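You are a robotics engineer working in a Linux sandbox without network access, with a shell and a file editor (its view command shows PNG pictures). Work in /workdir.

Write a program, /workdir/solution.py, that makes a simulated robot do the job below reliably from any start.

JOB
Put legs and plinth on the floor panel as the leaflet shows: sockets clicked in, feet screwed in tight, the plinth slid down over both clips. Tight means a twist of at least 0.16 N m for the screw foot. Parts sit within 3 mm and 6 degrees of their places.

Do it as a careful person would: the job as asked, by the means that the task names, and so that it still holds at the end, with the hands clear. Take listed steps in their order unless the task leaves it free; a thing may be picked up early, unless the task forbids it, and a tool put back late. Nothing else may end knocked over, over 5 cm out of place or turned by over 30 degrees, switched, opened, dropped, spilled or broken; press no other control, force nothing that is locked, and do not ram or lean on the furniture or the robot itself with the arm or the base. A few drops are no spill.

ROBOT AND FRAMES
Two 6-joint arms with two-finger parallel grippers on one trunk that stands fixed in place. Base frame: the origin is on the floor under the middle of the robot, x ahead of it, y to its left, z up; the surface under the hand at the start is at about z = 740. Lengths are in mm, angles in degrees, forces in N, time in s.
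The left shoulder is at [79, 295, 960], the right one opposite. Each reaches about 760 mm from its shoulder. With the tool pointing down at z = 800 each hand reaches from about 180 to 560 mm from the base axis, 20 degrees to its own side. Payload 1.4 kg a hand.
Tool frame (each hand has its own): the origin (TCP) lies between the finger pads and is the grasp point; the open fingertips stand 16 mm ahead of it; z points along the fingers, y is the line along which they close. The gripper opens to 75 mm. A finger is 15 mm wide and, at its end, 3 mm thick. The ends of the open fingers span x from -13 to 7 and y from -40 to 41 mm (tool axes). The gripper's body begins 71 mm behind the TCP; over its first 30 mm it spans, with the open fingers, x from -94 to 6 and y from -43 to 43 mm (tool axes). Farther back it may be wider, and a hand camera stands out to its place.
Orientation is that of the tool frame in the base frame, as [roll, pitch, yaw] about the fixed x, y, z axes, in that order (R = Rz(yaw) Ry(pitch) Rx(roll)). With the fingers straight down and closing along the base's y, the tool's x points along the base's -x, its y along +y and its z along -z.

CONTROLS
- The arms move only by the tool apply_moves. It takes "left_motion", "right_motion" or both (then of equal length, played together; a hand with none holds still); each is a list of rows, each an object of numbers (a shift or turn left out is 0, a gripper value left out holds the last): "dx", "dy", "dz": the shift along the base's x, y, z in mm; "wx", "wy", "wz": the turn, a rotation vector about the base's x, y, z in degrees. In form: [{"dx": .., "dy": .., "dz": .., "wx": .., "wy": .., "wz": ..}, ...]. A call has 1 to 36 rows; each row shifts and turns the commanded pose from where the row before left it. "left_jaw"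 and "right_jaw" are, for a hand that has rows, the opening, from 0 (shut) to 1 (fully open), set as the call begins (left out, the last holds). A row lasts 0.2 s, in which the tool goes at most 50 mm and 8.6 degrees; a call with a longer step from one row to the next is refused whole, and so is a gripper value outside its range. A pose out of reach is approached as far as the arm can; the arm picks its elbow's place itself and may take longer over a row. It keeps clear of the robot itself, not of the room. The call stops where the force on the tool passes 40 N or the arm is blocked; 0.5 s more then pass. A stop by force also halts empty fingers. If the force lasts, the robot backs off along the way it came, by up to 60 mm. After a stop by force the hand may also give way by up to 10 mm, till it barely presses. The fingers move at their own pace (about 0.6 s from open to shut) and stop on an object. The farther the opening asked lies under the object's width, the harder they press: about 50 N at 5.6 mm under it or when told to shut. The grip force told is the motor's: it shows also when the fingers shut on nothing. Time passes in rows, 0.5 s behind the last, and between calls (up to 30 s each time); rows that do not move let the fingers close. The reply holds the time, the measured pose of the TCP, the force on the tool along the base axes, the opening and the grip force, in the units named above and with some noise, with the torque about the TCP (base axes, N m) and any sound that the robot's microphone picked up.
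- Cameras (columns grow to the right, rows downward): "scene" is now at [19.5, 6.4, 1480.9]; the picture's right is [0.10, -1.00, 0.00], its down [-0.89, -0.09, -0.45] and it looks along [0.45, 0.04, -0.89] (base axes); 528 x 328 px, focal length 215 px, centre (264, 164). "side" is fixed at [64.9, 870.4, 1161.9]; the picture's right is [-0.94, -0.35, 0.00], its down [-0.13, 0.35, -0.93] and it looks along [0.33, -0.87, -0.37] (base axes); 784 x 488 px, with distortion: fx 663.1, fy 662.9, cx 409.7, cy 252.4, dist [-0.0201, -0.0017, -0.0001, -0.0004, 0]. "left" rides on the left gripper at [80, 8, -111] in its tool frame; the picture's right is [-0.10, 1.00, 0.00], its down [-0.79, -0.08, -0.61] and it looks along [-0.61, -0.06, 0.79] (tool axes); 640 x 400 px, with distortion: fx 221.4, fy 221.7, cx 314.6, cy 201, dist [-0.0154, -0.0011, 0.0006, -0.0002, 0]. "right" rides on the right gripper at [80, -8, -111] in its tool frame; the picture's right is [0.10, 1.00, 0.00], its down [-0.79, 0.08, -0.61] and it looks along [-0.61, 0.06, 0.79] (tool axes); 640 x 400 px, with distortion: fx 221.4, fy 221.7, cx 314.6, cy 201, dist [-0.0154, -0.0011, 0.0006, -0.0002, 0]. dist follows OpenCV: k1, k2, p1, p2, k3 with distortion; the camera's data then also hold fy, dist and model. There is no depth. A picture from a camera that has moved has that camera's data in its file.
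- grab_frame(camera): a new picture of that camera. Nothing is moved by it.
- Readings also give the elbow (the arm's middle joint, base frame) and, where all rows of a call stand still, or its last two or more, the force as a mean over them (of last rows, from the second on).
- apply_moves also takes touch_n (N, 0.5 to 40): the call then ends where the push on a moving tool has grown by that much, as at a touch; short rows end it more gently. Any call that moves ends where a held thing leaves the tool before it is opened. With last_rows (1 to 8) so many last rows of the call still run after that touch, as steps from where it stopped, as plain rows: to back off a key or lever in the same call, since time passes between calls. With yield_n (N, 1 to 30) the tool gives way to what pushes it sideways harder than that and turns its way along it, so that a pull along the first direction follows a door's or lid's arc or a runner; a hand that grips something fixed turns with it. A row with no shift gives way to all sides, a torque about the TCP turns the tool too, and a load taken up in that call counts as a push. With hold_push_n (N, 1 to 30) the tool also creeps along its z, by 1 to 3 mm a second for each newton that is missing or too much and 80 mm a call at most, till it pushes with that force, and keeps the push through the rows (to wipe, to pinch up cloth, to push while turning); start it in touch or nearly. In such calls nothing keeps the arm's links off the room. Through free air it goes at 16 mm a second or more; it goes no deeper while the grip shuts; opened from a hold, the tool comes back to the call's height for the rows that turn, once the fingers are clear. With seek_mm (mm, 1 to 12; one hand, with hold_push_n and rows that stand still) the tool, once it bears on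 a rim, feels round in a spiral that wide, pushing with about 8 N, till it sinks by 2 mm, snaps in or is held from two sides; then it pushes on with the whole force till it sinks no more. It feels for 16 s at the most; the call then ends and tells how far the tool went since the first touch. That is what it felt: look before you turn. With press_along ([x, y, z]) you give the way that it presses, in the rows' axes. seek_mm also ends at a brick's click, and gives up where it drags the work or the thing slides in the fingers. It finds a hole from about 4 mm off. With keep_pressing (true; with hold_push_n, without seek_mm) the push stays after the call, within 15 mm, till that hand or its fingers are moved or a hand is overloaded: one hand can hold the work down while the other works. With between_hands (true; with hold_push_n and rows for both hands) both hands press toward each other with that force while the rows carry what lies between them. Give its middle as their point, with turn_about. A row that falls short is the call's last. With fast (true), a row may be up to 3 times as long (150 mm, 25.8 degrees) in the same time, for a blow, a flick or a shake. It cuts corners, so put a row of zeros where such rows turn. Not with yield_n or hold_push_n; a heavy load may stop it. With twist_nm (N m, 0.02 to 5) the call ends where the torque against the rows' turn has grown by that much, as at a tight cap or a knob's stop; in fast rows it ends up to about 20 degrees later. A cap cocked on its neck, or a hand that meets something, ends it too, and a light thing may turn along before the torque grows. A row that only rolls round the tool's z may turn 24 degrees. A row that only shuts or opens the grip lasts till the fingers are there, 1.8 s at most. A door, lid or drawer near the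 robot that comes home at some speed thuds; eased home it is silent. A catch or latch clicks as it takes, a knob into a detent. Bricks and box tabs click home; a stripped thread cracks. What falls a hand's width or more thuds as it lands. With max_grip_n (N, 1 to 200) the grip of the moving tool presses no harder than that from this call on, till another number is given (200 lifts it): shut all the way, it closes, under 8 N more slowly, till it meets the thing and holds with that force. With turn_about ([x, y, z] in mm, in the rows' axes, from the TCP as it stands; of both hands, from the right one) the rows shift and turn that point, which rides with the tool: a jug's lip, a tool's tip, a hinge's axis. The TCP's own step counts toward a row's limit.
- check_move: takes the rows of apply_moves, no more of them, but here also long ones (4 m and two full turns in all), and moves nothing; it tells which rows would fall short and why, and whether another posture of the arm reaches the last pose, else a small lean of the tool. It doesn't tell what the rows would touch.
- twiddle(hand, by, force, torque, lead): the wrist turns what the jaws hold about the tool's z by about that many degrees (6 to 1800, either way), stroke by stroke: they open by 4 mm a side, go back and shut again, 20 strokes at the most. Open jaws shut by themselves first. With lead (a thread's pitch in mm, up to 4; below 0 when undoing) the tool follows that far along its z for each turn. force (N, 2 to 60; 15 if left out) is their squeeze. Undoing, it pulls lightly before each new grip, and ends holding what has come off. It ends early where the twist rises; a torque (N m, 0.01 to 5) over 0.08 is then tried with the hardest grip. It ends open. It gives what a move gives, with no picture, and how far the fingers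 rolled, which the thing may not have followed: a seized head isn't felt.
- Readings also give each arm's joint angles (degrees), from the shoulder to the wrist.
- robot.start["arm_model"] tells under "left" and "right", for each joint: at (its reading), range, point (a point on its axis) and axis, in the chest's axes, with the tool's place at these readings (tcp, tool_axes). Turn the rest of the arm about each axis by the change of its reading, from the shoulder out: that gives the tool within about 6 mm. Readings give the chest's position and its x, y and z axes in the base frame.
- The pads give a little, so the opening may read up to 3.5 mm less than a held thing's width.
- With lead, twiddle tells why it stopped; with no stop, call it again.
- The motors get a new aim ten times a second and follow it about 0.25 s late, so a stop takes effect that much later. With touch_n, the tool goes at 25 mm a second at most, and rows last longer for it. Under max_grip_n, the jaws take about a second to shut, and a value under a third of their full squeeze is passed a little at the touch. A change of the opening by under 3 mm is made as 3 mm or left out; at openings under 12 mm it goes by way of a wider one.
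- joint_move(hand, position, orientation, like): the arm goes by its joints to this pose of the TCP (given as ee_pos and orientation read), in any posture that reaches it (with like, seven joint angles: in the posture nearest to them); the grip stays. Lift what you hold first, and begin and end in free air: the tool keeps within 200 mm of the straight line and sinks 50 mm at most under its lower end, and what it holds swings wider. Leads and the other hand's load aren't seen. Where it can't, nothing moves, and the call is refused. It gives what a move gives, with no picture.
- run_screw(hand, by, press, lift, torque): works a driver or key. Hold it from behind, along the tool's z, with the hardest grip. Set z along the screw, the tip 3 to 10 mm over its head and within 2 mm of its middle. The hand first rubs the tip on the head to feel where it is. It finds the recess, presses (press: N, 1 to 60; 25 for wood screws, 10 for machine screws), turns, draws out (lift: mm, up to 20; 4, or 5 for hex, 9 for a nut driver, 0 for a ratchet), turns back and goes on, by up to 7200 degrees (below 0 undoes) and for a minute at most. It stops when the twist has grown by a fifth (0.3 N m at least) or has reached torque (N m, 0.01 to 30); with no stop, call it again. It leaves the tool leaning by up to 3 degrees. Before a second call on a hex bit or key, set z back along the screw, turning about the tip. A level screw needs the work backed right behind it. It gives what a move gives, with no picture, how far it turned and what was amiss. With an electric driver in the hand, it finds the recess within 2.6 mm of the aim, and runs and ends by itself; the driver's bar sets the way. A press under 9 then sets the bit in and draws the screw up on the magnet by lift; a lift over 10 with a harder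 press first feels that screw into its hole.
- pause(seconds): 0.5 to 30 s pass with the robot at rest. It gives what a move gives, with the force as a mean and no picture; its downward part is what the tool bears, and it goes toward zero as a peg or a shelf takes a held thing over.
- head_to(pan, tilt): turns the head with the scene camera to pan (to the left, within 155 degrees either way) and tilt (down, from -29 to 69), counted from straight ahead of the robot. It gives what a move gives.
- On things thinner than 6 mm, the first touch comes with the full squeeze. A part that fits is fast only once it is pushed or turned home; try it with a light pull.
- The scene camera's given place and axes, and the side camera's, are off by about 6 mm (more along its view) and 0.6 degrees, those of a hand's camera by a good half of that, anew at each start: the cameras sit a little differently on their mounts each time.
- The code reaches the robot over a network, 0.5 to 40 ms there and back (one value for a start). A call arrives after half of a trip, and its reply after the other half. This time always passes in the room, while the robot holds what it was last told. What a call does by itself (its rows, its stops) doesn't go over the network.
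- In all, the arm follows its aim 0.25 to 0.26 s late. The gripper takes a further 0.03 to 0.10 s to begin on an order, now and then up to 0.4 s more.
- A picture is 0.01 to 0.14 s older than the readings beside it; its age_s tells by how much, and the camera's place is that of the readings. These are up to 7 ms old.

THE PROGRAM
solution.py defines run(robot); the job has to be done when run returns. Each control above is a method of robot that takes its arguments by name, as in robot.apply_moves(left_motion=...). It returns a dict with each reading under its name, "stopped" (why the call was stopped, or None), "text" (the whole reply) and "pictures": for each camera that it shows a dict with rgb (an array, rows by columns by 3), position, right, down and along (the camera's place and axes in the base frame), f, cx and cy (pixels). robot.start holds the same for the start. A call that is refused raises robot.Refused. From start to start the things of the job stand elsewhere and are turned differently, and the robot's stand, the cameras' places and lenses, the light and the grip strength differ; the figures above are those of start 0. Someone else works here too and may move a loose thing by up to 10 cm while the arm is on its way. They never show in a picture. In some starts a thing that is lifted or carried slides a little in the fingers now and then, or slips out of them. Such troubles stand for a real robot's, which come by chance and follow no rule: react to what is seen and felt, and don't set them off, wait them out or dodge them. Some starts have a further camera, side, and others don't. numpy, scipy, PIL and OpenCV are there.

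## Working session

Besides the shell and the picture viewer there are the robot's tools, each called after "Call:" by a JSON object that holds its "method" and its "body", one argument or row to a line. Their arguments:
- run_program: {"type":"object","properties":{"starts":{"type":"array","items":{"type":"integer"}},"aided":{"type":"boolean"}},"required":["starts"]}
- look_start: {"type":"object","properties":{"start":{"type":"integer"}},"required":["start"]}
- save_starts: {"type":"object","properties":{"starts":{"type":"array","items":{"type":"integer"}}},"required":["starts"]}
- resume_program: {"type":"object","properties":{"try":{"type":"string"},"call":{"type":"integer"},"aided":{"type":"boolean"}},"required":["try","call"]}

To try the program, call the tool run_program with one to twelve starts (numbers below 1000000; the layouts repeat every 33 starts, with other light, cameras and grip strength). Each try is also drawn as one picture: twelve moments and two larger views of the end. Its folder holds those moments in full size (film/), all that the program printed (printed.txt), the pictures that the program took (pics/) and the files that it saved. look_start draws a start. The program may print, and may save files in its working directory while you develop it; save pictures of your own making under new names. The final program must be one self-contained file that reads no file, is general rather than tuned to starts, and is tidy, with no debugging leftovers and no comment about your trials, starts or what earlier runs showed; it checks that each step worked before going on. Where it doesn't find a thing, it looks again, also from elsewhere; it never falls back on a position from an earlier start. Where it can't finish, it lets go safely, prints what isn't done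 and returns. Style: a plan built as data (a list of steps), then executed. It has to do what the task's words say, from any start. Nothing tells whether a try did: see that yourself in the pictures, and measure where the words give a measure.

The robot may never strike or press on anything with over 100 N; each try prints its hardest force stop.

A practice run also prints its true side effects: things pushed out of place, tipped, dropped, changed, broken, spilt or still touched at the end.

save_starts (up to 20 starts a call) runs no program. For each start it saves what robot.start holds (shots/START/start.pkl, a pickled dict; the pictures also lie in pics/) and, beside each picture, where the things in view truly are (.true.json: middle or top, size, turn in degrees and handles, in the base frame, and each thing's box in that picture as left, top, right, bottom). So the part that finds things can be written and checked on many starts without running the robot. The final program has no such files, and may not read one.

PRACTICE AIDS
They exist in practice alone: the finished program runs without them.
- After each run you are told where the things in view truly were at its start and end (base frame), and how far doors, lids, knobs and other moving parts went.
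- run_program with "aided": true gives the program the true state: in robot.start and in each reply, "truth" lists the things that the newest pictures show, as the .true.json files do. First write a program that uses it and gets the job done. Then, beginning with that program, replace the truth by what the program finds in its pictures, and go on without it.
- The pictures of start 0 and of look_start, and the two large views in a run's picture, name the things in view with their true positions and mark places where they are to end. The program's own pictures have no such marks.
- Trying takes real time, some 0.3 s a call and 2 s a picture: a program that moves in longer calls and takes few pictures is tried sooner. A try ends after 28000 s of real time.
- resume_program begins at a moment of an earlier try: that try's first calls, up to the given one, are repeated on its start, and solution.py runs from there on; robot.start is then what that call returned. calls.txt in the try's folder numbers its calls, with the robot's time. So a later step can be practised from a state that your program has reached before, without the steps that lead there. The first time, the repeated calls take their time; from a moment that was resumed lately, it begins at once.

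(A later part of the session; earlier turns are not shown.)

```bash
cd /workdir; cat src/70_holding.py
```

```text
# ---------------------------------------------------------------- holding a part

NO_FORCE = np.zeros(3)
PADS = np.array([0, 0, 8])  # where the fingers bear, in the tool's frame


class Hold:
    """A part in a hand. inside is its pose in the tool's frame; caught, it is in its place and can't be carried off."""

    def __init__(self, bench, part, move):
        self.bench, self.arm, self.part, self.width = bench, move.arm, part, move.width
        self.source, inside = part.place, inverse(self.arm.tool) @ part.place
        self.inside = shifted(inside, (0, -(inside @ move.grasp)[1, 3], 0))
        self.trim, self.caught = np.zeros(6), False

    @property
    def place(self):
        return self.arm.tool @ self.inside

    @property
    def firm(self):
        return -5.5 < self.arm.opening - self.width < 4

    def height_over(self, seat):
        return self.place[2, 3] - seat[2, 3]

    def joints_at(self, places):
        return self.arm.build.joints(places @ inverse(self.inside))

    def aim_for(self, place, force=NO_FORCE):
        """The aim that brings the part to a place, bears its weight and has it push with a force."""
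        kind, joints = self.part.kind, self.joints_at(place)
        return joints + self.trim + self.arm.build.strain(joints, carry(place, kind.middle), force + UP * kind.weight)

    def check_grip(self):
        if not self.firm:
            raise Setback(f"the {self.part.kind.name} has slipped from the fingers")

    def play(self, path, **options):
        self.arm.play(path, **options)
        self.check_grip()

    def carry_to(self, place):
        self.trim = np.zeros(6)
        load = carry(self.inside, self.part.kind.shape.points[::5])
        follow(self.arm, route(self.arm, self.aim_for(place), self.bench.obstacles(self.part), self.width, load))
        self.check_grip()

    def glide(self, place, force=NO_FORCE, mm=8):
        """Move the part straight to a place."""
        count = rows_needed(self.place, place, mm, 4)
        path = self.joints_at(np.r_[[self.place], between(self.place, place, count)])
        leads = np.linspace(self.arm.aim - path[0], self.aim_for(place, force) - path[-1], count + 1)
        self.play(eased(self.arm.aim, (path + leads)[1:]))

    def settle(self, place):
        self.arm.settle(place @ inverse(self.inside), tries=2)
        self.trim = self.trim + self.arm.aim - self.aim_for(place)

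    def steer(self, place):
        """Lean later aims against the way in which the part has drifted off a place."""
        miss = np.clip(step_to(self.place, place) * (1, 1, 0, 0, 0, 0), -4, 4)
        self.trim = self.trim + self.joints_at(nudged(self.place, 0.7 * miss)) - self.joints_at(self.place)

    def stir(self, place, force, swings):
        """Push the part toward a place while it swings to and fro by each of the steps in turn."""
        steps = np.concatenate([np.outer(np.sin(np.arange(1, 9) * np.pi / 4), swing) for swing in swings])
        shares = np.minimum(np.arange(1, len(steps) + 1) / 3, 1)
        middles = self.arm.aim + np.outer(shares, self.aim_for(place, force) - self.arm.aim)
        self.play(middles + self.joints_at(nudged(place, steps)) - self.joints_at(place))

    def square_up(self, play):
        """Take a plinth to lie within so many degrees of flat between the pads, as their squeeze keeps it."""
        if self.part.kind is PLINTHS:
            across = max(self.inside[:3, :3].T, key=lambda axis: abs(axis[1]))
            axis = np.cross(across * np.sign(across[1]), (0, 1, 0))
            excess = max(math.degrees(math.asin(np.linalg.norm(axis))) - play, 0)
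            self.inside = pose(PADS, unit(axis) * excess) @ pose(-PADS) @ self.inside

    def look(self, spread=1.0, watcher=None):
        """Find how the part lies in the fingers, by the hand's own camera or the other's. Gives the picture."""
        kind, view = self.part.kind, (watcher or self.arm).look()
        if watcher:
            self.play([self.arm.aim])
            view.covers.append((hand_shape(round(self.width)), self.arm.tool))
        self.square_up(1.5)
        tool, place = self.arm.tool, self.place
        lever = place[:3, 3] - carry(tool, PADS)
        slack = np.array((3, 3, 3, 1, 2, 1) if kind is PLINTHS else (3, 1.5, 3, 2, 7, 6)) + bool(watcher) * 0.8
        others = self.bench.things(self.part)

        def fitted(guess, width, tries):
            return locate_part(kind, guess, [view], doubt(width * slack, tool, lever), others, tries)

        fit = fitted(place, spread, int(15 + 20 * spread))
        if kind is PLINTHS and not watcher and spread <= 1:  # seen end on, from very near: only a clear fit counts
            self.inside = inverse(tool) @ fit.place if fit.support > 0.6 and fit.seen > 30 else self.inside
            return view
        rivals = [fitted(raised(fit.place, -slide), 0.7, 3) for slide in (6, 12, 18, 24)]
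        if spread >= 1:
            rivals += [fitted(guess, 0.7, 3) for guess in turned_alikes(kind, fit.place, [view], others)]
        if kind is FEET:
            rivals += [fitted(guess, 0.7, 3) for guess in flipped_alikes(kind, fit.place)]
        if kind is PLINTHS:
            rivals += [fitted(fit.place @ pose((slide, 0, 0)), spread, 8) for slide in (-12, -6, 6, 12)]
        if fit.support < 0.45:
            wide = np.array((3, 3, 3, 1, 3, 1)) if kind is PLINTHS else 3
            rivals += [fitted(place, wide, 75), *(fitted(raised(place, -slide), 1, 15) for slide in (10, 20))]
        fit = likeliest(kind, [fit, *(rival for rival in rivals if rival.support > 0.42)], [view], others, 0.05)
        if fit.support < 0.3:
            raise Setback(f"the {kind.name} can't be made out in the fingers")
        self.inside = inverse(tool) @ fit.place
        return view

    def sight(self, slot, seat, spread=1.0, watcher=None):
        """Measure the part and the panel in one picture. Gives the seat as it is seen there."""
        view = self.look(spread, watcher)
        self.part.place = self.place
        return slot.nearest(self.bench.measure_panel(view), seat)

    def let_go(self, lift=PICK_LIFT):
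        arm = self.arm
        arm.relax()
        self.part.place = self.place
        arm.set_fingers(opening_for(self.width))
        self.bench.hold = None
        if self.part.kind is PLINTHS:  # it topples at a touch
            arm.line(arm.aimed @ pose((0, 0, -15)), 5)
        withdraw(arm, lift)


def withdraw(arm, lift=PICK_LIFT):
    """Take open fingers up and away from what is between them."""
    tool = arm.aimed
    path = arm.build.joints(np.r_[between(tool, raised(tool, lift), math.ceil(lift / 12)), [hover_of(tool, lift)]])
    reachable = list(itertools.takewhile(lambda joints: joint_room(joints) > 0, path))
    arm.play(eased(arm.aim, reachable or [arm.aim]))


def come_over(bench, part, move, replan):
    """Bring a hand over a part and look at it, till the grasp that suits what is seen is at hand."""
    for _ in range(4):
        arm, tool = move.arm, part.place @ move.grasp
        bench.park(bench.other(arm))
        bench.go(arm, arm.build.joints(hover_of(tool, PICK_LIFT)), opening_for(move.width))
        if not bench.confirm(part, [arm.look()]):
            raise Setback(f"the {part.kind.name} isn't where it was")
        seen = part.place @ move.grasp
        cost = crowding(arm, seen[None], np.array([move.width]), PICK_LIFT, bench.obstacles(part))[0]
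        if np.abs(step_to(tool, seen)).max() < 6 and np.isfinite(cost):
            return move
        move = replan()
        if move is None:
            break
    raise Setback(f"no sure grasp on the {part.kind.name} was found")


def come_down(bench, arm, tool):
    """Lower open fingers to a tool pose from over it."""
    arm.line(raised(tool, PICK_LIFT))
    arm.line(raised(tool, 2), 10)
    arm.settle(tool)
    miss = arm.tool[:3, 3] - tool[:3, 3]
    if np.hypot(*miss[:2]) > 4 or miss[2] > 4:
        tips = carry(arm.tool, np.concatenate(both_fingers(np.array([[1, 1.5, 16]]), arm.opening)))
        bench.bumps += [(BUMP, pose(tip)) for tip in tips if tip[2] < TRAY_CLUTTER_Z + 5]
        withdraw(arm)
        raise Setback("something is in the fingers' way")


def take(bench, part, move):
    """Come down on a part from over it, and grip it."""
    arm = move.arm
    come_down(bench, arm, part.place @ move.grasp)
    tool = arm.tool
    arm.set_fingers(0, max_grip_n=200)
    hold = Hold(bench, part, move)
    if not hold.firm or arm.distance_to(tool) > 7:
        arm.set_fingers(opening_for(move.width))
        withdraw(arm)
        raise Setback(f"the {part.kind.name} wasn't gripped as meant")
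    bench.hold = hold
    return hold


def lift_off(hold, spread=1.0):
    heights = [PICK_LIFT, PICK_LIFT + TABLE_Z - lowest(hold.part.kind, hold.place),
               *(slot.kind.entry + 15 for slot in hold.bench.entered_by(hold.part))]
    hold.glide(raised(hold.place, max(heights)), mm=10)
    hold.look(spread)
    hold.part.place = hold.place


def set_down(hold, place):
    """Stand the part at a place, let go, and see how it has come to rest."""
    hold.square_up(1)
    hold.carry_to(raised(place, PICK_LIFT))
    with contextlib.suppress(Setback):
        hold.look(0.5)
    hold.square_up(1)
    hold.glide(raised(place, 8))
    hold.settle(raised(place, 8))
    hold.glide(raised(place, -1), -UP * 2, mm=4)
    if hold.height_over(place) > 4:
        hold.glide(raised(place, -1), -UP * 6, mm=4)
    hold.let_go()
    if not hold.bench.confirm(hold.part, [hold.arm.look()], spread=2):
        raise Setback(f"the {hold.part.kind.name} didn't stay where it was set down")
```

```bash
cd /workdir; cat src/72_scooping.py src/73_fetching.py src/80_plan.py
```

```text
# ---------------------------------------------------------------- scooping up what no plain grasp reaches

SCOOP_RUN, SCOOP_RISE = 12, 12  # a fingertip starts so far from the edge, and so high


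@dataclass
class Scoop:
    """One fingertip slides along the table to an edge; as the fingers shut, the part swings into line with them.

    In the part's frame: the grasp that comes of it, the point where the edge meets the table, the ways in and up."""

    grasp: np.ndarray
    width: float
    cost: float
    swing: float
    edge: np.ndarray
    way: np.ndarray
    up: np.ndarray
    depth: float
    opening: float
    bearing: float  # N on the table as it slides

    def tool(self, opening, depth):
        """The tool's pose with the lower fingertip on the table, that far past the edge."""
        side = np.cross(self.up, self.way)
        tool = pose(rotation=turn(side * self.swing) @ self.grasp[:3, :3])
        tips = (carry(tool, corners) for corners in both_fingers(FINGER_TIP[:4], opening))
        tip = min(tips, key=lambda corners: corners.mean(0) @ self.up)
        foremost = self.way * (tip @ self.way).max() + self.up * (tip @ self.up).min() + side * (tip @ side).mean()
        return shifted(tool, self.edge + self.way * depth - foremost)

    def stages(self):
        """Where the open hand starts and where it ends, both somewhat raised."""
        return [shifted(self.tool(opening_for(self.width), depth), self.up * SCOOP_RISE)
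                for depth in (-SCOOP_RUN, self.depth)]


@functools.cache
def scoops_on(kind):
    """A clip is scooped by the wall of its ring, a plinth that lies on its rails by its upper edge."""
    scoops = []
    if kind is CLIPS:
        for angle, side, lean in itertools.product(range(140, 401, 10), (90, -90), range(32, 53, 3)):
            out = turn(UP * angle)[:, 0]
            grasp = pose(out * 19 + UP * 21) @ pointing(angle + side)
            scoops.append(Scoop(grasp, 6, lean / 4, -lean, out * 21, -out, UP, 6, 26, 0))
    if kind is PLINTHS:
        for x, yaw, pitch, swing in itertools.product(range(-60, 61, 20), (0, 180), range(0, 46, 3), (30, 33)):
            grasp = pose((x, BOARD / 2, 87)) @ pointing(yaw, pitch) @ pose((0, 0, -16))
            cost = abs(x) / 10 + pitch / 10 + (swing - 30)
            scoops.append(Scoop(grasp, BOARD, cost, swing, np.array([x, -9, 100]), -UP, np.array([0, 1, 0]), 17, 30, 2.5))
    return [scoop for scoop in scoops if carry(scoop.stages[1], hand_points(round(opening_for(scoop.width)))[1])
            .dot(scoop.up).min() > scoop.edge @ scoop.up + SCOOP_RISE + 2]


def plan_scoop(bench, part, place):
    """The best scoop for a part at a place, as a move that has the scoop's start for its grasp."""
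    flatness = 0.993 if part.kind is PLINTHS and place[2, 2] < 0 else 0.8  # tipped onto its upper edge, it leaves no gap
    scoops = [scoop for scoop in scoops_on(part.kind) if place[2, :3] @ scoop.up > flatness]
    moves = []
    for arm in bench.arms if scoops else ():
        starts, ends = place @ np.swapaxes([scoop.stages for scoop in scoops], 0, 1)
        costs = np.maximum(*(reach_costs(arm, tools, Site(place)) for tools in (starts, ends)))
        costs += [scoop.cost for scoop in scoops]
        for k in np.argsort(costs)[:min(40, np.isfinite(costs).sum())]:
            tools, widths = np.array([starts[k], ends[k]]), np.full(2, scoops[k].width)
            cost = 2 * REGRASP_COST + costs[k] + crowding(arm, tools, widths, PICK_LIFT, bench.obstacles(part)).max()
            moves.append(Move(cost, arm, scoops[k].stages[0], scoops[k].width, None, False, scoops[k]))
    return min((move for move in moves if np.isfinite(move.cost)), key=lambda move: move.cost, default=None)


def lean_on_table(arm, force):
    """Let the fingertips bear on what is under them."""
    aim = arm.joints + arm.build.strain(arm.joints, carry(arm.tool, (0, 0, 16)), -UP * force)
    arm.play(eased(arm.aim, joint_path(arm, [arm.aim, aim], 6, 3)))


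def scoop_up(bench, part, move):
    """Come down before a part, slide a fingertip up to it, and shut the fingers while that one stays on the table."""
    arm, scoop = move.arm, move.scoop
    come_down(bench, arm, part.place @ move.grasp)
    start, goal = (part.place @ scoop.tool(scoop.opening, depth) for depth in (-SCOOP_RUN, scoop.depth))
    arm.line(shifted(arm.aimed, (start - arm.tool)[:3, 3]), 4, opening=scoop.opening)
    propped = part.kind is PLINTHS and part.place[2, 2] > 0.12  # the edge is up in the air
    for force in () if propped else (3, scoop.bearing):
        lean_on_table(arm, force)
    for _ in range(5):
        shift = (goal - arm.tool)[:3, 3] * (1, 1, propped)
        if shift @ part.place[:3, :3] @ scoop.way < 2:
            break
        arm.line(shifted(arm.aimed, shift), 4)
    lean_on_table(arm, 0 if propped else 4)
    arm.set_fingers(0, max_grip_n=7)
    arm.set_fingers(0, max_grip_n=200)
    arm.relax()
    bench.hold = hold = Hold(bench, part, move)
    hold.inside = inverse(scoop.grasp)
    hold.source = raised(hold.place, max(0, TABLE_Z - lowest(part.kind, hold.place)))
    return hold


def shoves_on(place):
    """For a plinth on its rails: a fingertip's way in its frame, and where that leaves the plinth.

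    It is rocked back if it has tipped onto its upper edge, else swivelled by one end."""
    def turned_about(point, vector):
        return place @ pose(point, vector) @ pose(np.negative(point))

    if tilt_of(place) > 96:
        yield [(0, BOARD + 10, 10), (0, BOARD - 16, 10)], turned_about((0, -9, 51), (90 - tilt_of(place), 0, 0))
    else:
        for angle, end in itertools.product((16, 24), (-1, 1)):
            way = [(125 * end, 2, 118), (125 * end, 2, 105 - 235 * math.sin(math.radians(angle)))]
            yield way, turned_about((-105 * end, 0, 36), (0, angle * end, 0))


def plan_shove(bench, part):
    """The arm, the tool's poses and the outcome of the shove that best lets a plinth be scooped."""
    options = []
    for way, place in shoves_on(part.place):
        scoop = plan_scoop(bench, part, place)
        room = gap_from(PLINTHS, place, bench.things(part)) > 10
        for arm, pitch in itertools.product(bench.arms, range(0, 46, 15)) if room else ():
            tools = np.array([pose(tip) @ pointing(0, pitch) @ pose((0, 0, -16)) for tip in carry(part.place, way)])
            costs = reach_costs(arm, tools, Site(place))
            costs += crowding(arm, tools, np.zeros(2), PICK_LIFT, bench.obstacles(part))
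            cost = costs.max() + np.linalg.norm(np.subtract(*way)) / 4 + (scoop.cost if scoop else 1000)
            options.append((cost, arm, tools, place))
    cost, *shove = min(options, key=lambda option: option[0], default=[np.inf])
    if np.isinf(cost):
        raise Setback("no way was found to get at the plinth")
    return shove


def shove(bench, part):
    """Push a lying plinth with shut fingers."""
    arm, tools, _ = plan_shove(bench, part)
    bench.park(bench.other(arm))
    bench.go(arm, arm.build.joints(hover_of(tools[0], PICK_LIFT)), 0)
    if not bench.confirm(part, [arm.look()]):
        raise Setback("the plinth isn't where it was")
    mover, tools, place = plan_shove(bench, part)
    if mover is not arm or arm.distance_to(tools[0]) > 80:
        raise Setback("the plinth doesn't lie as it seemed to")
    come_down(bench, arm, tools[0])
    arm.line(shifted(arm.aimed, (tools[1] - tools[0])[:3, 3]), 5)
    arm.line(shifted(arm.aimed, 10 * unit((tools[0] - tools[1])[:3, 3])), 5)
    withdraw(arm)
    part.place = place
    if not bench.confirm(part, [arm.look()], spread=4):
        raise Setback("the plinth didn't go as it was pushed")
# ---------------------------------------------------------------- fetching a part


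def plan_way(bench, part, ends):
    """A part's first move on its way to one of the ends. It is scooped up if plain grasps are very awkward."""
    moves = [bench.plan_move(part, ends)]
    if moves[0] is None or moves[0].cost > 5 * REGRASP_COST:
        moves.append(plan_scoop(bench, part, part.place))
    if not any(moves):
        bench.bumps.clear()
    return min(filter(None, moves), key=lambda move: move.cost, default=None)


def fetch(bench, part, move, ends, slot=None):
    """Take a part, changing the grasp on the way as needed. Gives the hold and the end that it suits."""
    for _ in range(4):
        if move is None:
            break
        move = come_over(bench, part, move, lambda: plan_way(bench, part, ends))
        hold = (scoop_up if move.scoop else take)(bench, part, move)
        if move.last and slot and slot.has_entered(bench.panel, part.place):
            return hold, move.goal
        lift_off(hold, 2 if move.scoop else 1)
        move = bench.plan_move(part, ends) or move
        if move.scoop:
            break
        if move.last:
            return hold, move.goal
        set_down(hold, move.goal)
        move = plan_way(bench, part, ends)
    raise Setback(f"no way was found to bring the {part.kind.name} to its place")


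def put_aside(bench, part, ends=None):
    """Move a loose part to where it is out of the way."""
    ends = ends or bench.resting_sites(part)
    set_down(*fetch(bench, part, plan_way(bench, part, ends), ends))


def sites_under(bench, part):
    """Where a lying plinth can stand on the patch of table that it covers."""
    ridge = carry(part.place, (0, BOARD / 2, 50 - np.clip(250 * part.place[2, 2], -25, 25)))
    middle = pose((*ridge[:2], TABLE_Z), (0, 0, heading(part.place[:, 0])))
    return [Site(middle @ yawed(yaw) @ pose((0, -BOARD / 2, 0))) for yaw in (0, 180)]
# ---------------------------------------------------------------- the plan

MOST_SETBACKS, MOST_SETBACKS_A_STEP = 24, 7


@dataclass
class Step:
    name: str
    done: Callable[[], bool]
    do: Callable[[], None]
    setbacks: int = 0


def free_hands(bench):
    """Let go of what is held: where it is if it is caught there or has gone, else where it can stand."""
    hold = bench.hold
    if hold is None:
        return
    with contextlib.suppress(Stopped):
        hold.arm.relax()
    hold.part.place = hold.place
    bench.park(bench.other(hold.arm))
    if hold.caught or not hold.firm:
        return hold.let_go()
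    withdraw(hold.arm, 20)
    hold.part.place = hold.place
    move = bench.plan_move(hold.part, bench.resting_sites(hold.part), regrasp=False)
    set_down(hold, move.goal if move else hold.source)


def take_stock(bench):
    free_hands(bench)
    bench.survey()


def steps_for(bench, slot):
    def out_of_reach():
        lying = [part for part in bench.loose if part.kind is PLINTHS and part.place[2, 1] > 0.9]
        return [part for part in lying if lowest(PLINTHS, part.place) < TRAY_Z and not plan_scoop(bench, part, part.place)]

    steps = [
        Step(f"make room for {slot.name}", lambda: slot.part or not bench.in_the_way(slot),
             lambda: put_aside(bench, bench.in_the_way(slot)[0])),
        Step(f"put in {slot.name}", lambda: slot.part,
             lambda: (hang_plinth if slot.kind is PLINTHS else put_in)(bench, slot)),
    ]
    if slot.kind is PLINTHS:
        steps.insert(0, Step("push the plinth round", lambda: not out_of_reach(), lambda: shove(bench, out_of_reach()[0])))
    if slot.kind is FEET:
        steps.append(Step(f"screw {slot.name} tight", lambda: slot.fast, lambda: tighten(bench, slot)))
    return steps


def preparing_steps(bench):
    """A plinth that lies rails up can only be had by its rails. It is stood up while the empty panel gives room."""
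    def plinths(test):
        begun = any(slot.part for slot in bench.slots)
        return [part for part in bench.loose if part.kind is PLINTHS and test(part) and not begun]

    def rails_up():
        return plinths(lambda part: part.place[2, 1] < -0.8)

    def on_panel():
        return plinths(lambda part: bench.over_panel(part, 20))

    table = [site for part in rails_up() for site in sites_under(bench, part)]
    return [
        Step("stand the plinth up", lambda: not rails_up(), lambda: put_aside(bench, rails_up()[0])),
        Step("take the plinth off the panel", lambda: not on_panel(), lambda: put_aside(bench, on_panel()[0], table)),
    ] if table else []


def assembly_steps(bench):
    """The leaflet's steps: sockets (the nearest first), tubes, clips, plinth, feet."""
    first, *sockets = sorted(bench.slots[:SOCKETS.count], key=lambda slot: slot.poses(bench.panel)[0][0, 3])
    return [
        *preparing_steps(bench),
        *steps_for(bench, first),
        Step("draw the panel within reach", lambda: bench.farthest_seat < SEATS_WITHIN or all(s.part for s in sockets),
             lambda: draw_panel_near(bench, first)),
        *(step for slot in sockets + bench.slots[SOCKETS.count:] for step in steps_for(bench, slot)),
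        Step("look the work over", lambda: bench.inspected, bench.inspect),
    ]


def execute(bench, plan):
    """Do the first step that isn't done, again and again. Tells whether all have got done."""
    for _ in range(3 * len(plan) + 3 * MOST_SETBACKS):
        step = next((step for step in plan if not step.done()), None)
        if step is None:
            return True
        if step.setbacks >= MOST_SETBACKS_A_STEP or bench.setbacks >= MOST_SETBACKS:
            break
        try:
            step.do()
        except Exception as trouble:
            print(f"{step.name}: {trouble}")
            step.setbacks, bench.setbacks = step.setbacks + 1, bench.setbacks + 1
            bench.surveyed = isinstance(trouble, Flaw)
    return False


def stand_clear(bench):
    for action in (free_hands, free_hands, lambda _: bench.hold and bench.hold.let_go(),
                   *(functools.partial(Bench.park, arm=arm, wary=True) for arm in bench.arms * 2)):
            action(bench)


def run(robot):
    bench = Bench(robot)
    plan = [Step("find the panel and the parts", lambda: bench.surveyed, lambda: take_stock(bench))]
    try:
        if execute(bench, plan):
            execute(bench, plan + assembly_steps(bench))
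    except Exception as trouble:
        print(f"The plan broke off: {trouble}")
    stand_clear(bench)
    undone = [slot.name for slot in bench.slots if not slot.done]
    print(f"Not done: {', '.join(undone)}." if undone else "All parts are in place.")
```

```bash
cd /workdir; cat src/75_fitting.py src/20_parts.py
```

```text
# ---------------------------------------------------------------- putting parts in

SEARCHES = {  # how far a part swings sideways (mm) and is turned (degrees) in each round of feeling for the way in
    SOCKETS: ((6, 0), (8, 0), (10, 0), (10, 3), (10, -3), (12, 0), (12, 5), (12, -5)),
    TUBES: ((6, 0), (8, 0), (8, 7), (9, 0), (8, -7), (8, -15), (8, -23), (8, -31), (9, -19), (9, -7), (9, 4), (8, 13),
            (8, 21)),
    CLIPS: ((6, 0), (8, 0), (10, 0), (10, 0), (12, 0), (12, 0), (14, 0)),
    FEET: ((6, 0), (8, 0), (10, 0), (10, 0), (12, 0), (12, 0)),
}
SHAKES = ((2, 0), (3, 5), (4, 8), (5, 8), (7, 8), (12, 5))  # push (N) and swing (mm) for a part that sticks
PRESSES = (8, 14, 19, 23, 27, 31, 35, 38)
MOST_LAG = 135  # the robot takes an arm that trails its aim by much more for blocked
SEATS_WITHIN, SEATS_DRAWN_TO = 548, 510  # x of the farthest seat


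def choose_part(bench, slot):
    """The loose part that is easiest to bring to a slot, its first move, and the ways that it may end."""
    kind = slot.kind
    parts = [part for part in bench.loose if part.kind is kind and slot.has_entered(bench.panel, part.place)]
    if not parts:
        parts, slot.turned = [part for part in bench.loose if part.kind is kind], 0
    aside = carry(bench.panel, (0, 22, 10)) - bench.panel[:3, 3] if kind is PLINTHS else (0, 0, 0)
    ends = [Site(place, kind.entry + 20, kind is SOCKETS, aside) for place in slot.poses(bench.panel)]
    if not parts:
        raise Setback(f"no {kind.name} was found")
    for direct in (True, False):
        moves = [bench.plan_move(part, ends, regrasp=False) if direct else plan_way(bench, part, ends) for part in parts]
        options = sorted((option for option in zip(parts, moves) if option[1]), key=lambda option: option[1].cost)
        if options and (not direct or options[0][1].cost < 2 * REGRASP_COST):
            return *options[0], ends
    raise Setback(f"no way was found to bring a {kind.name} to its place")


def cross(radius, direction):
    return [np.r_[turn(UP * angle)[:, 0] * radius, 0, 0, 0] for angle in (direction, direction + 90)]


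def stir_about(hold, slot, seat, inside):
    """Go through the rounds of the search till the part is inside. Where it sinks or catches, push harder."""
    for count, (radius, yaw) in enumerate(SEARCHES[slot.kind]):
        for push in (2.5, 3.5, 5):
            height = hold.height_over(seat)
            if height < inside:
                return
            goal = raised(seat, min(slot.kind.entry, height)) @ yawed(yaw)
            hold.stir(goal, -UP * push, cross(radius, 34 * count))
            lag = step_to(goal, hold.place)[5]
            if hold.height_over(seat) > height - 1 and abs(lag) < 2:
                hold.steer(goal)
                break
            yaw += lag


def feel_way_in(hold, slot, seat):
    """Rest the part on what takes it and stir it about till it drops in. Gives the seat as it was felt."""
    entry, slot.tried = slot.kind.entry, True
    inside = entry - {SOCKETS: 3, TUBES: 9}.get(slot.kind, 6)  # a tube also sinks a little when its flats don't match
    hold.carry_to(raised(seat, entry + 18))
    for _ in range(3):
        seat = hold.sight(slot, seat)
        hold.glide(raised(seat, entry + 7), mm=6)
        seat = hold.sight(slot, seat, 0.4)
        hold.settle(raised(seat, entry + 4))
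        hold.glide(raised(seat, entry - 3), -UP * 2.5, mm=3)
        stir_about(hold, slot, seat, inside)
        seat = hold.sight(slot, seat, 0.4)
        step = step_to(seat, hold.place)
        if step[2] < inside + 1 and slot.kind.in_line(step):
            return nudged(seat, step * (1, 1, 0, 0, 0, slot.kind is not CLIPS))
        hold.arm.relax()
        hold.glide(raised(hold.place, entry + 18 - step[2]))
    raise Setback(f"{slot.name} didn't find its way in")


def work_down(hold, seat, sideways=NO_FORCE):
    """Slide a part down to its seat, shaking it the harder the more it sticks. Tells whether it got there."""
    along, across, about = np.r_[seat[:3, 0], 0, 0, 0], np.r_[seat[:3, 1], 0, 0, 0], np.r_[0, 0, 0, UP]
    ways = {PLINTHS: (along, along), TUBES: (along, across, about)}.get(hold.part.kind, (along, across))
    level, relief = 0, np.zeros(3)
    for _ in range(25):
        (push, swing), height = SHAKES[level], hold.height_over(seat)
        if height > 20 or hold.part.kind is PLINTHS:  # it would hit its seat hard, or slide in the fingers
            push = min(push, 8)
        lower, force = raised(seat, max(height - 14, -1)), sideways + relief - UP * push
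        if swing:
            hold.stir(lower, force, swing * np.array(ways))
        else:
            hold.glide(lower, force, mm=5)
        if hold.height_over(seat) > height - 2:
            level += 1
            relief = np.clip(relief + 0.7 * (hold.arm.force + sideways) * (1, 1, 0), -4, 4)
        if hold.height_over(seat) < 1 or level == len(SHAKES) or (level > 1 and hold.height_over(seat) < 2.5):
            break
    return hold.height_over(seat) < 2.5


def true_up(hold, slot, seat, watcher=None):
    """Shift and turn a part that has play in its seat till it is seen in the middle of that."""
    for _ in range(4):
        seat = hold.sight(slot, seat, 0.4, watcher)
        step = step_to(hold.place, seat) * ((1, 1, 0, 0, 0, 0) if watcher else (0, 0, 0, 0, 0, 1))
        if np.linalg.norm(step) < 1.5:
            break
        step = np.clip(step, -5, 5)
        hold.play([hold.arm.aim + hold.joints_at(nudged(hold.place, step)) - hold.joints_at(hold.place)] * 2)
    return seat


def click_in(hold, slot, seat):
    """Press a socket ever harder till it snaps home. Tells whether it is in."""
    arm, start = hold.arm, hold.arm.joints
    strain = arm.build.strain(start, hold.place[:3, 3], -UP)
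    arm.sounds.clear()
    for force in PRESSES:
        path = joint_path(arm, [arm.aim, start + strain * force], 12, 3)
        path = path[np.linalg.norm(arm.build.tool(path)[:, :3, 3] - arm.tool[:3, 3], axis=1) < MOST_LAG]
        if arm.sounds or not len(path):
            break
        try:
            hold.play(path)
        except Stopped:
            break
    snapped = any("snap" in sound for sound in arm.sounds)
    arm.relax()
    seat = hold.sight(slot, seat, 0.4)
    return hold.height_over(seat) < (3.5 if snapped else 1.2)


def leave_in(hold, slot, watcher=None):
    """Let go of a part in its slot, and see that it stays as it should."""
    bench, part = hold.bench, hold.part
    hold.let_go(slot.kind.entry + 20)
    bench.loose.remove(part)
    slot.part = part
    bench.check(slot, watcher or hold.arm)


def put_in(bench, slot):
    hold, seat = fetch(bench, *choose_part(bench, slot), slot)
    if not slot.has_entered(bench.panel, hold.place):
        seat = feel_way_in(hold, slot, seat)
    hold.caught = True
    if slot.kind is SOCKETS:
        slot.fast = click_in(hold, slot, seat)
        if not slot.fast:
            raise Setback(f"{slot.name} didn't click in")
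    else:
        work_down(hold, seat)
    if slot.kind is CLIPS:
        true_up(hold, slot, seat)
    leave_in(hold, slot)


def check_rails(hold, watcher):
    """See that the plinth's rails face the legs; once it hangs, these hide them."""
    views, others = [hold.look(1, watcher)], hold.bench.things(hold.part)
    if rail_evidence(hold.place, views, others) < -0.03:
        places = flipped_alikes(PLINTHS, hold.place)
        place = max(places, key=lambda other: rail_evidence(other, views, others) + 0.1 * other[2, 2])
        hold.inside = inverse(hold.arm.tool) @ place
        raise Setback("the plinth is the wrong way round")


def hang_plinth(bench, slot):
    """Set the plinth's face against the clips' tabs and slide it down, while the other hand's camera watches."""
    hold, seat = fetch(bench, *choose_part(bench, slot), slot)
    watcher, out, entry = bench.other(hold.arm), seat[:3, 1], slot.kind.entry
    if not slot.has_entered(bench.panel, hold.place):
        hold.carry_to(shifted(seat, UP * (entry + 23) + out * 14))
    hold.part.place = hold.place
    bench.watch(watcher, carry(seat, box((-149, -105, 105, 149), (0,), (0, 30, 70))), -out)
    if not slot.has_entered(bench.panel, hold.place):
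        check_rails(hold, watcher)
    for aside in (0, 4, -4):
        for gap, spread in ((14, 1), (4, 0.5)) if not slot.has_entered(bench.panel, hold.place) else ():
            seat = hold.sight(slot, seat, spread, watcher)
            hold.glide(shifted(seat, UP * entry + out * gap), mm=5)
            hold.settle(shifted(seat, UP * entry + out * gap))
        against = seat @ pose((aside, -1.5, 0))
        hold.glide(raised(against, min(entry, hold.height_over(seat))), -out * 2.5, mm=3)
        if work_down(hold, against, -out * 2):
            hold.glide(seat, -UP * 2, mm=3)
            seat = true_up(hold, slot, seat, watcher)
            hold.caught = slot.holds(seat, hold.place, leeway=1.3)
            if hold.caught:
                return leave_in(hold, slot, watcher)
        hold.stir(raised(seat, entry), NO_FORCE, [np.r_[seat[:3, 0] * 5, 0, 0, 0]] * 2)
        hold.glide(shifted(seat, UP * (entry + 23) + out * 14))
    raise Setback("the plinth didn't slide down over the clips")


def draw_panel_near(bench, slot):
    """Slide the panel toward the robot by a socket that is fast in it, so that its far side can be worked on."""
    part = slot.part
    goal = shifted(part.place, (SEATS_DRAWN_TO - bench.farthest_seat, 0, 0))
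    ends = [Site(goal, PICK_LIFT, pressed=True)]
    move = bench.plan_move(part, ends, regrasp=False)
    if move is None:
        raise Setback("no grasp was found by which to draw the panel nearer")
    hold = take(bench, part, come_over(bench, part, move, lambda: bench.plan_move(part, ends, regrasp=False)))
    hold.caught, start = True, hold.place
    goal = shifted(start, goal[:3, 3] - part.place[:3, 3])
    for place in [*between(start, goal, rows_needed(start, goal, 12, 5)), goal, goal]:
        nearer = nudged(hold.place, np.clip(step_to(hold.place, place), -15, 15))
        aim = hold.arm.aim + hold.joints_at(nearer) - hold.arm.joints
        if hold.arm.distance_to(hold.arm.build.tool(aim)) < MOST_LAG / 1.5:
            hold.play(joint_path(hold.arm, [hold.arm.aim, aim], 5, 2))
    hold.arm.relax()
    bench.move_panel(hold.place @ inverse(start) @ bench.panel)
    hold.let_go()
    bench.surveyed = False
# ---------------------------------------------------------------- the parts
# Each part's frame has its z axis up as the part is to end, and its origin on the face that seats.

TABLE_Z, TRAY_Z, PANEL_Z = 740.0, 749.5, 758.0
LEG_PLACES = ((-105, 80), (105, 80), (-105, -100), (105, -100))  # the first two: plinth side (+y)
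PEG_OFFSETS = (-25, 25)
PEG_LENGTH, PLATE, BOSS_TOP = 10, 4, 25.3
HEX_LENGTH, TUBE_LENGTH = 18.5, 90
CLIP_HEIGHT, TAB_END = 14, 37
FOOT_HEIGHT, DISC = 42, 12
BOARD = 16

HOLES = np.array([(x, y + offset, 0) for x, y in LEG_PLACES for offset in PEG_OFFSETS], float)
PANEL = Shape([box((-149, 149), (-150, 150), (-18, 0))], [(ring(5, 0, 16) + hole, UP) for hole in HOLES], 5)
SOCKET = Shape(
    [box((-26.5, 26.5), (-34.5, 34.5), (0.1, PLATE - 0.1)), prism(20.8, PLATE - 0.1, BOSS_TOP),
     *(prism(4.5, -PEG_LENGTH, 0, 24) + (0, y, 0) for y in PEG_OFFSETS)],
    [(ring(16.7, BOSS_TOP, 6, 30), UP)])
TUBE = Shape([prism(15, 0, HEX_LENGTH, 6, 30), prism(16.5, HEX_LENGTH, TUBE_LENGTH)], [(ring(12.3, TUBE_LENGTH), UP)])
CLIP_RING = Shape([prism(21, 0, CLIP_HEIGHT)])
CLIP_TAB = Shape([box((-3.5, 3.5), (21, TAB_END - 3), (3, 11)),
                  box((-10, 10), (TAB_END - 3, TAB_END), (0, CLIP_HEIGHT))])
CLIP = Shape([*CLIP_RING.solids, *CLIP_TAB.solids], [(ring(16.8, CLIP_HEIGHT), UP), (ring(16.8, 0), -UP)])
FOOT = Shape([prism(27, FOOT_HEIGHT - DISC, FOOT_HEIGHT), np.r_[ring(9, 0), prism(11.7, 2.7, FOOT_HEIGHT - DISC)]])
PLINTH = Shape(
    [box((-149, 149), (0, BOARD), (0, 100)),
     *(box((x + side * 4.7, x + side * 14.7), (-9, 0), (21, 51)) for x in (-105, 105) for side in (-1, 1))], spacing=5)


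@dataclass(eq=False)
class Kind:
    """A sort of part."""

    name: str
    shape: Shape
    count: int
    colour: str
    period: float  # it is the same again after this turn about its z axis
    rests: tuple  # (share, least, greatest) tilt of its z axis as it may lie about
    stands: tuple  # turns from upright in which it can be set down
    seat: float  # height of its origin over the panel when it has been put in
    entry: float  # height over the seat at which it first meets what takes it
    weight: float = 0.3

    @property
    def middle(self):
        return (self.shape.corners.min(0) + self.shape.corners.max(0)) / 2

    @property
    def round(self):
        return self.period <= 60

    def in_line(self, step):
        """Whether a part that is this step away from its seat can be inside of what takes it."""
        play, tilt = (4.5, 5.5) if self in (SOCKETS, PLINTHS) else (12, 8)
        return np.hypot(*step[:2]) < play and np.hypot(*step[3:5]) < tilt


UPRIGHT = (0, 0, 0)
SOCKETS = Kind("socket", SOCKET, 4, "dark", 180, ((4, 0, 4), (5, 8, 48), (1, 60, 110), (1, 176, 180)),
               ((0, 24, 0), (0, -24, 0)), 0, PEG_LENGTH)
TUBES = Kind("tube", TUBE, 4, "grey", 60, ((2, 0, 3), (4, 88, 92), (2, 10, 170), (1, 177, 180)),
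             (UPRIGHT, (90, 0, 0), (0, 90, 0)), 6, 20)
CLIPS = Kind("clip", CLIP, 2, "orange", 360, ((1, 0, 3), (2, 3, 28)), (UPRIGHT,), 26, 70)
FEET = Kind("foot", FOOT, 4, "dark", 20, ((3, 0, 3), (3, 55, 70), (1, 5, 175), (1, 177, 180)),
            (UPRIGHT, (62, 0, 0), (0, 62, 0), (98, 0, 0), (0, 98, 0)), 80, 16)
PLINTHS = Kind("plinth", PLINTH, 1, "blue", 360, ((3, 0, 2), (3, 88, 92), (1, 5, 85)), (UPRIGHT,), 0, 27, weight=3.0)
KINDS = (SOCKETS, TUBES, CLIPS, FEET, PLINTHS)
THREAD_LENGTH, THREAD_TURN = 12, 1440


@dataclass(eq=False)
class Part:
    kind: Kind
    place: np.ndarray


@dataclass(eq=False)
class Slot:
    """A part's place on the panel. fast: the part in it has been clicked or screwed home; turned: by how far."""

    name: str
    kind: Kind
    spot: tuple
    part: Part = None
    fast: bool = False
    turned: float = 0
    tried: bool = False
    doubts: int = 0

    @property
    def done(self):
        return self.part is not None and (self.fast or self.kind is not FEET)

    def poses(self, panel):
        """The ways that a part can sit in it."""
        sunk = THREAD_LENGTH * self.turned / THREAD_TURN
        return [panel @ pose((*self.spot, self.kind.seat - sunk), (0, 0, yaw)) for yaw in range(0, 360, self.kind.period)]

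    def nearest(self, panel, place):
        return min(self.poses(panel), key=lambda seat: abs(step_to(seat, place)[5]))

    def has_entered(self, panel, place):
        """Whether a part at that place has found its way in, though it may not be home."""
        step = step_to(self.nearest(panel, place), place)
        return step[2] < self.kind.entry - 2.5 and self.kind.in_line(step)

    def holds(self, seat, place, leeway=1.0):
        """Whether a part at that place is home."""
        limits = np.array([3, 3, 3, 4, 4, 180 if self.kind.round else 3 if self.kind is CLIPS else 4])
        step = step_to(seat, place)
        step[2] = max(step[2], step[2] / 2)
        return bool((np.abs(step) < leeway * limits).all())


@functools.cache
def panel_with(slots):
    """The panel and the parts in these slots as one shape."""
    things = [(PANEL, pose()), *((slot.kind.shape, slot.poses(pose())[0]) for slot in slots)]
    return Shape([carry(place, solid) for shape, place in things for solid in shape.solids],
                 [(carry(place, loop), normal) for shape, place in things for loop, normal in shape.rims], 4)
```

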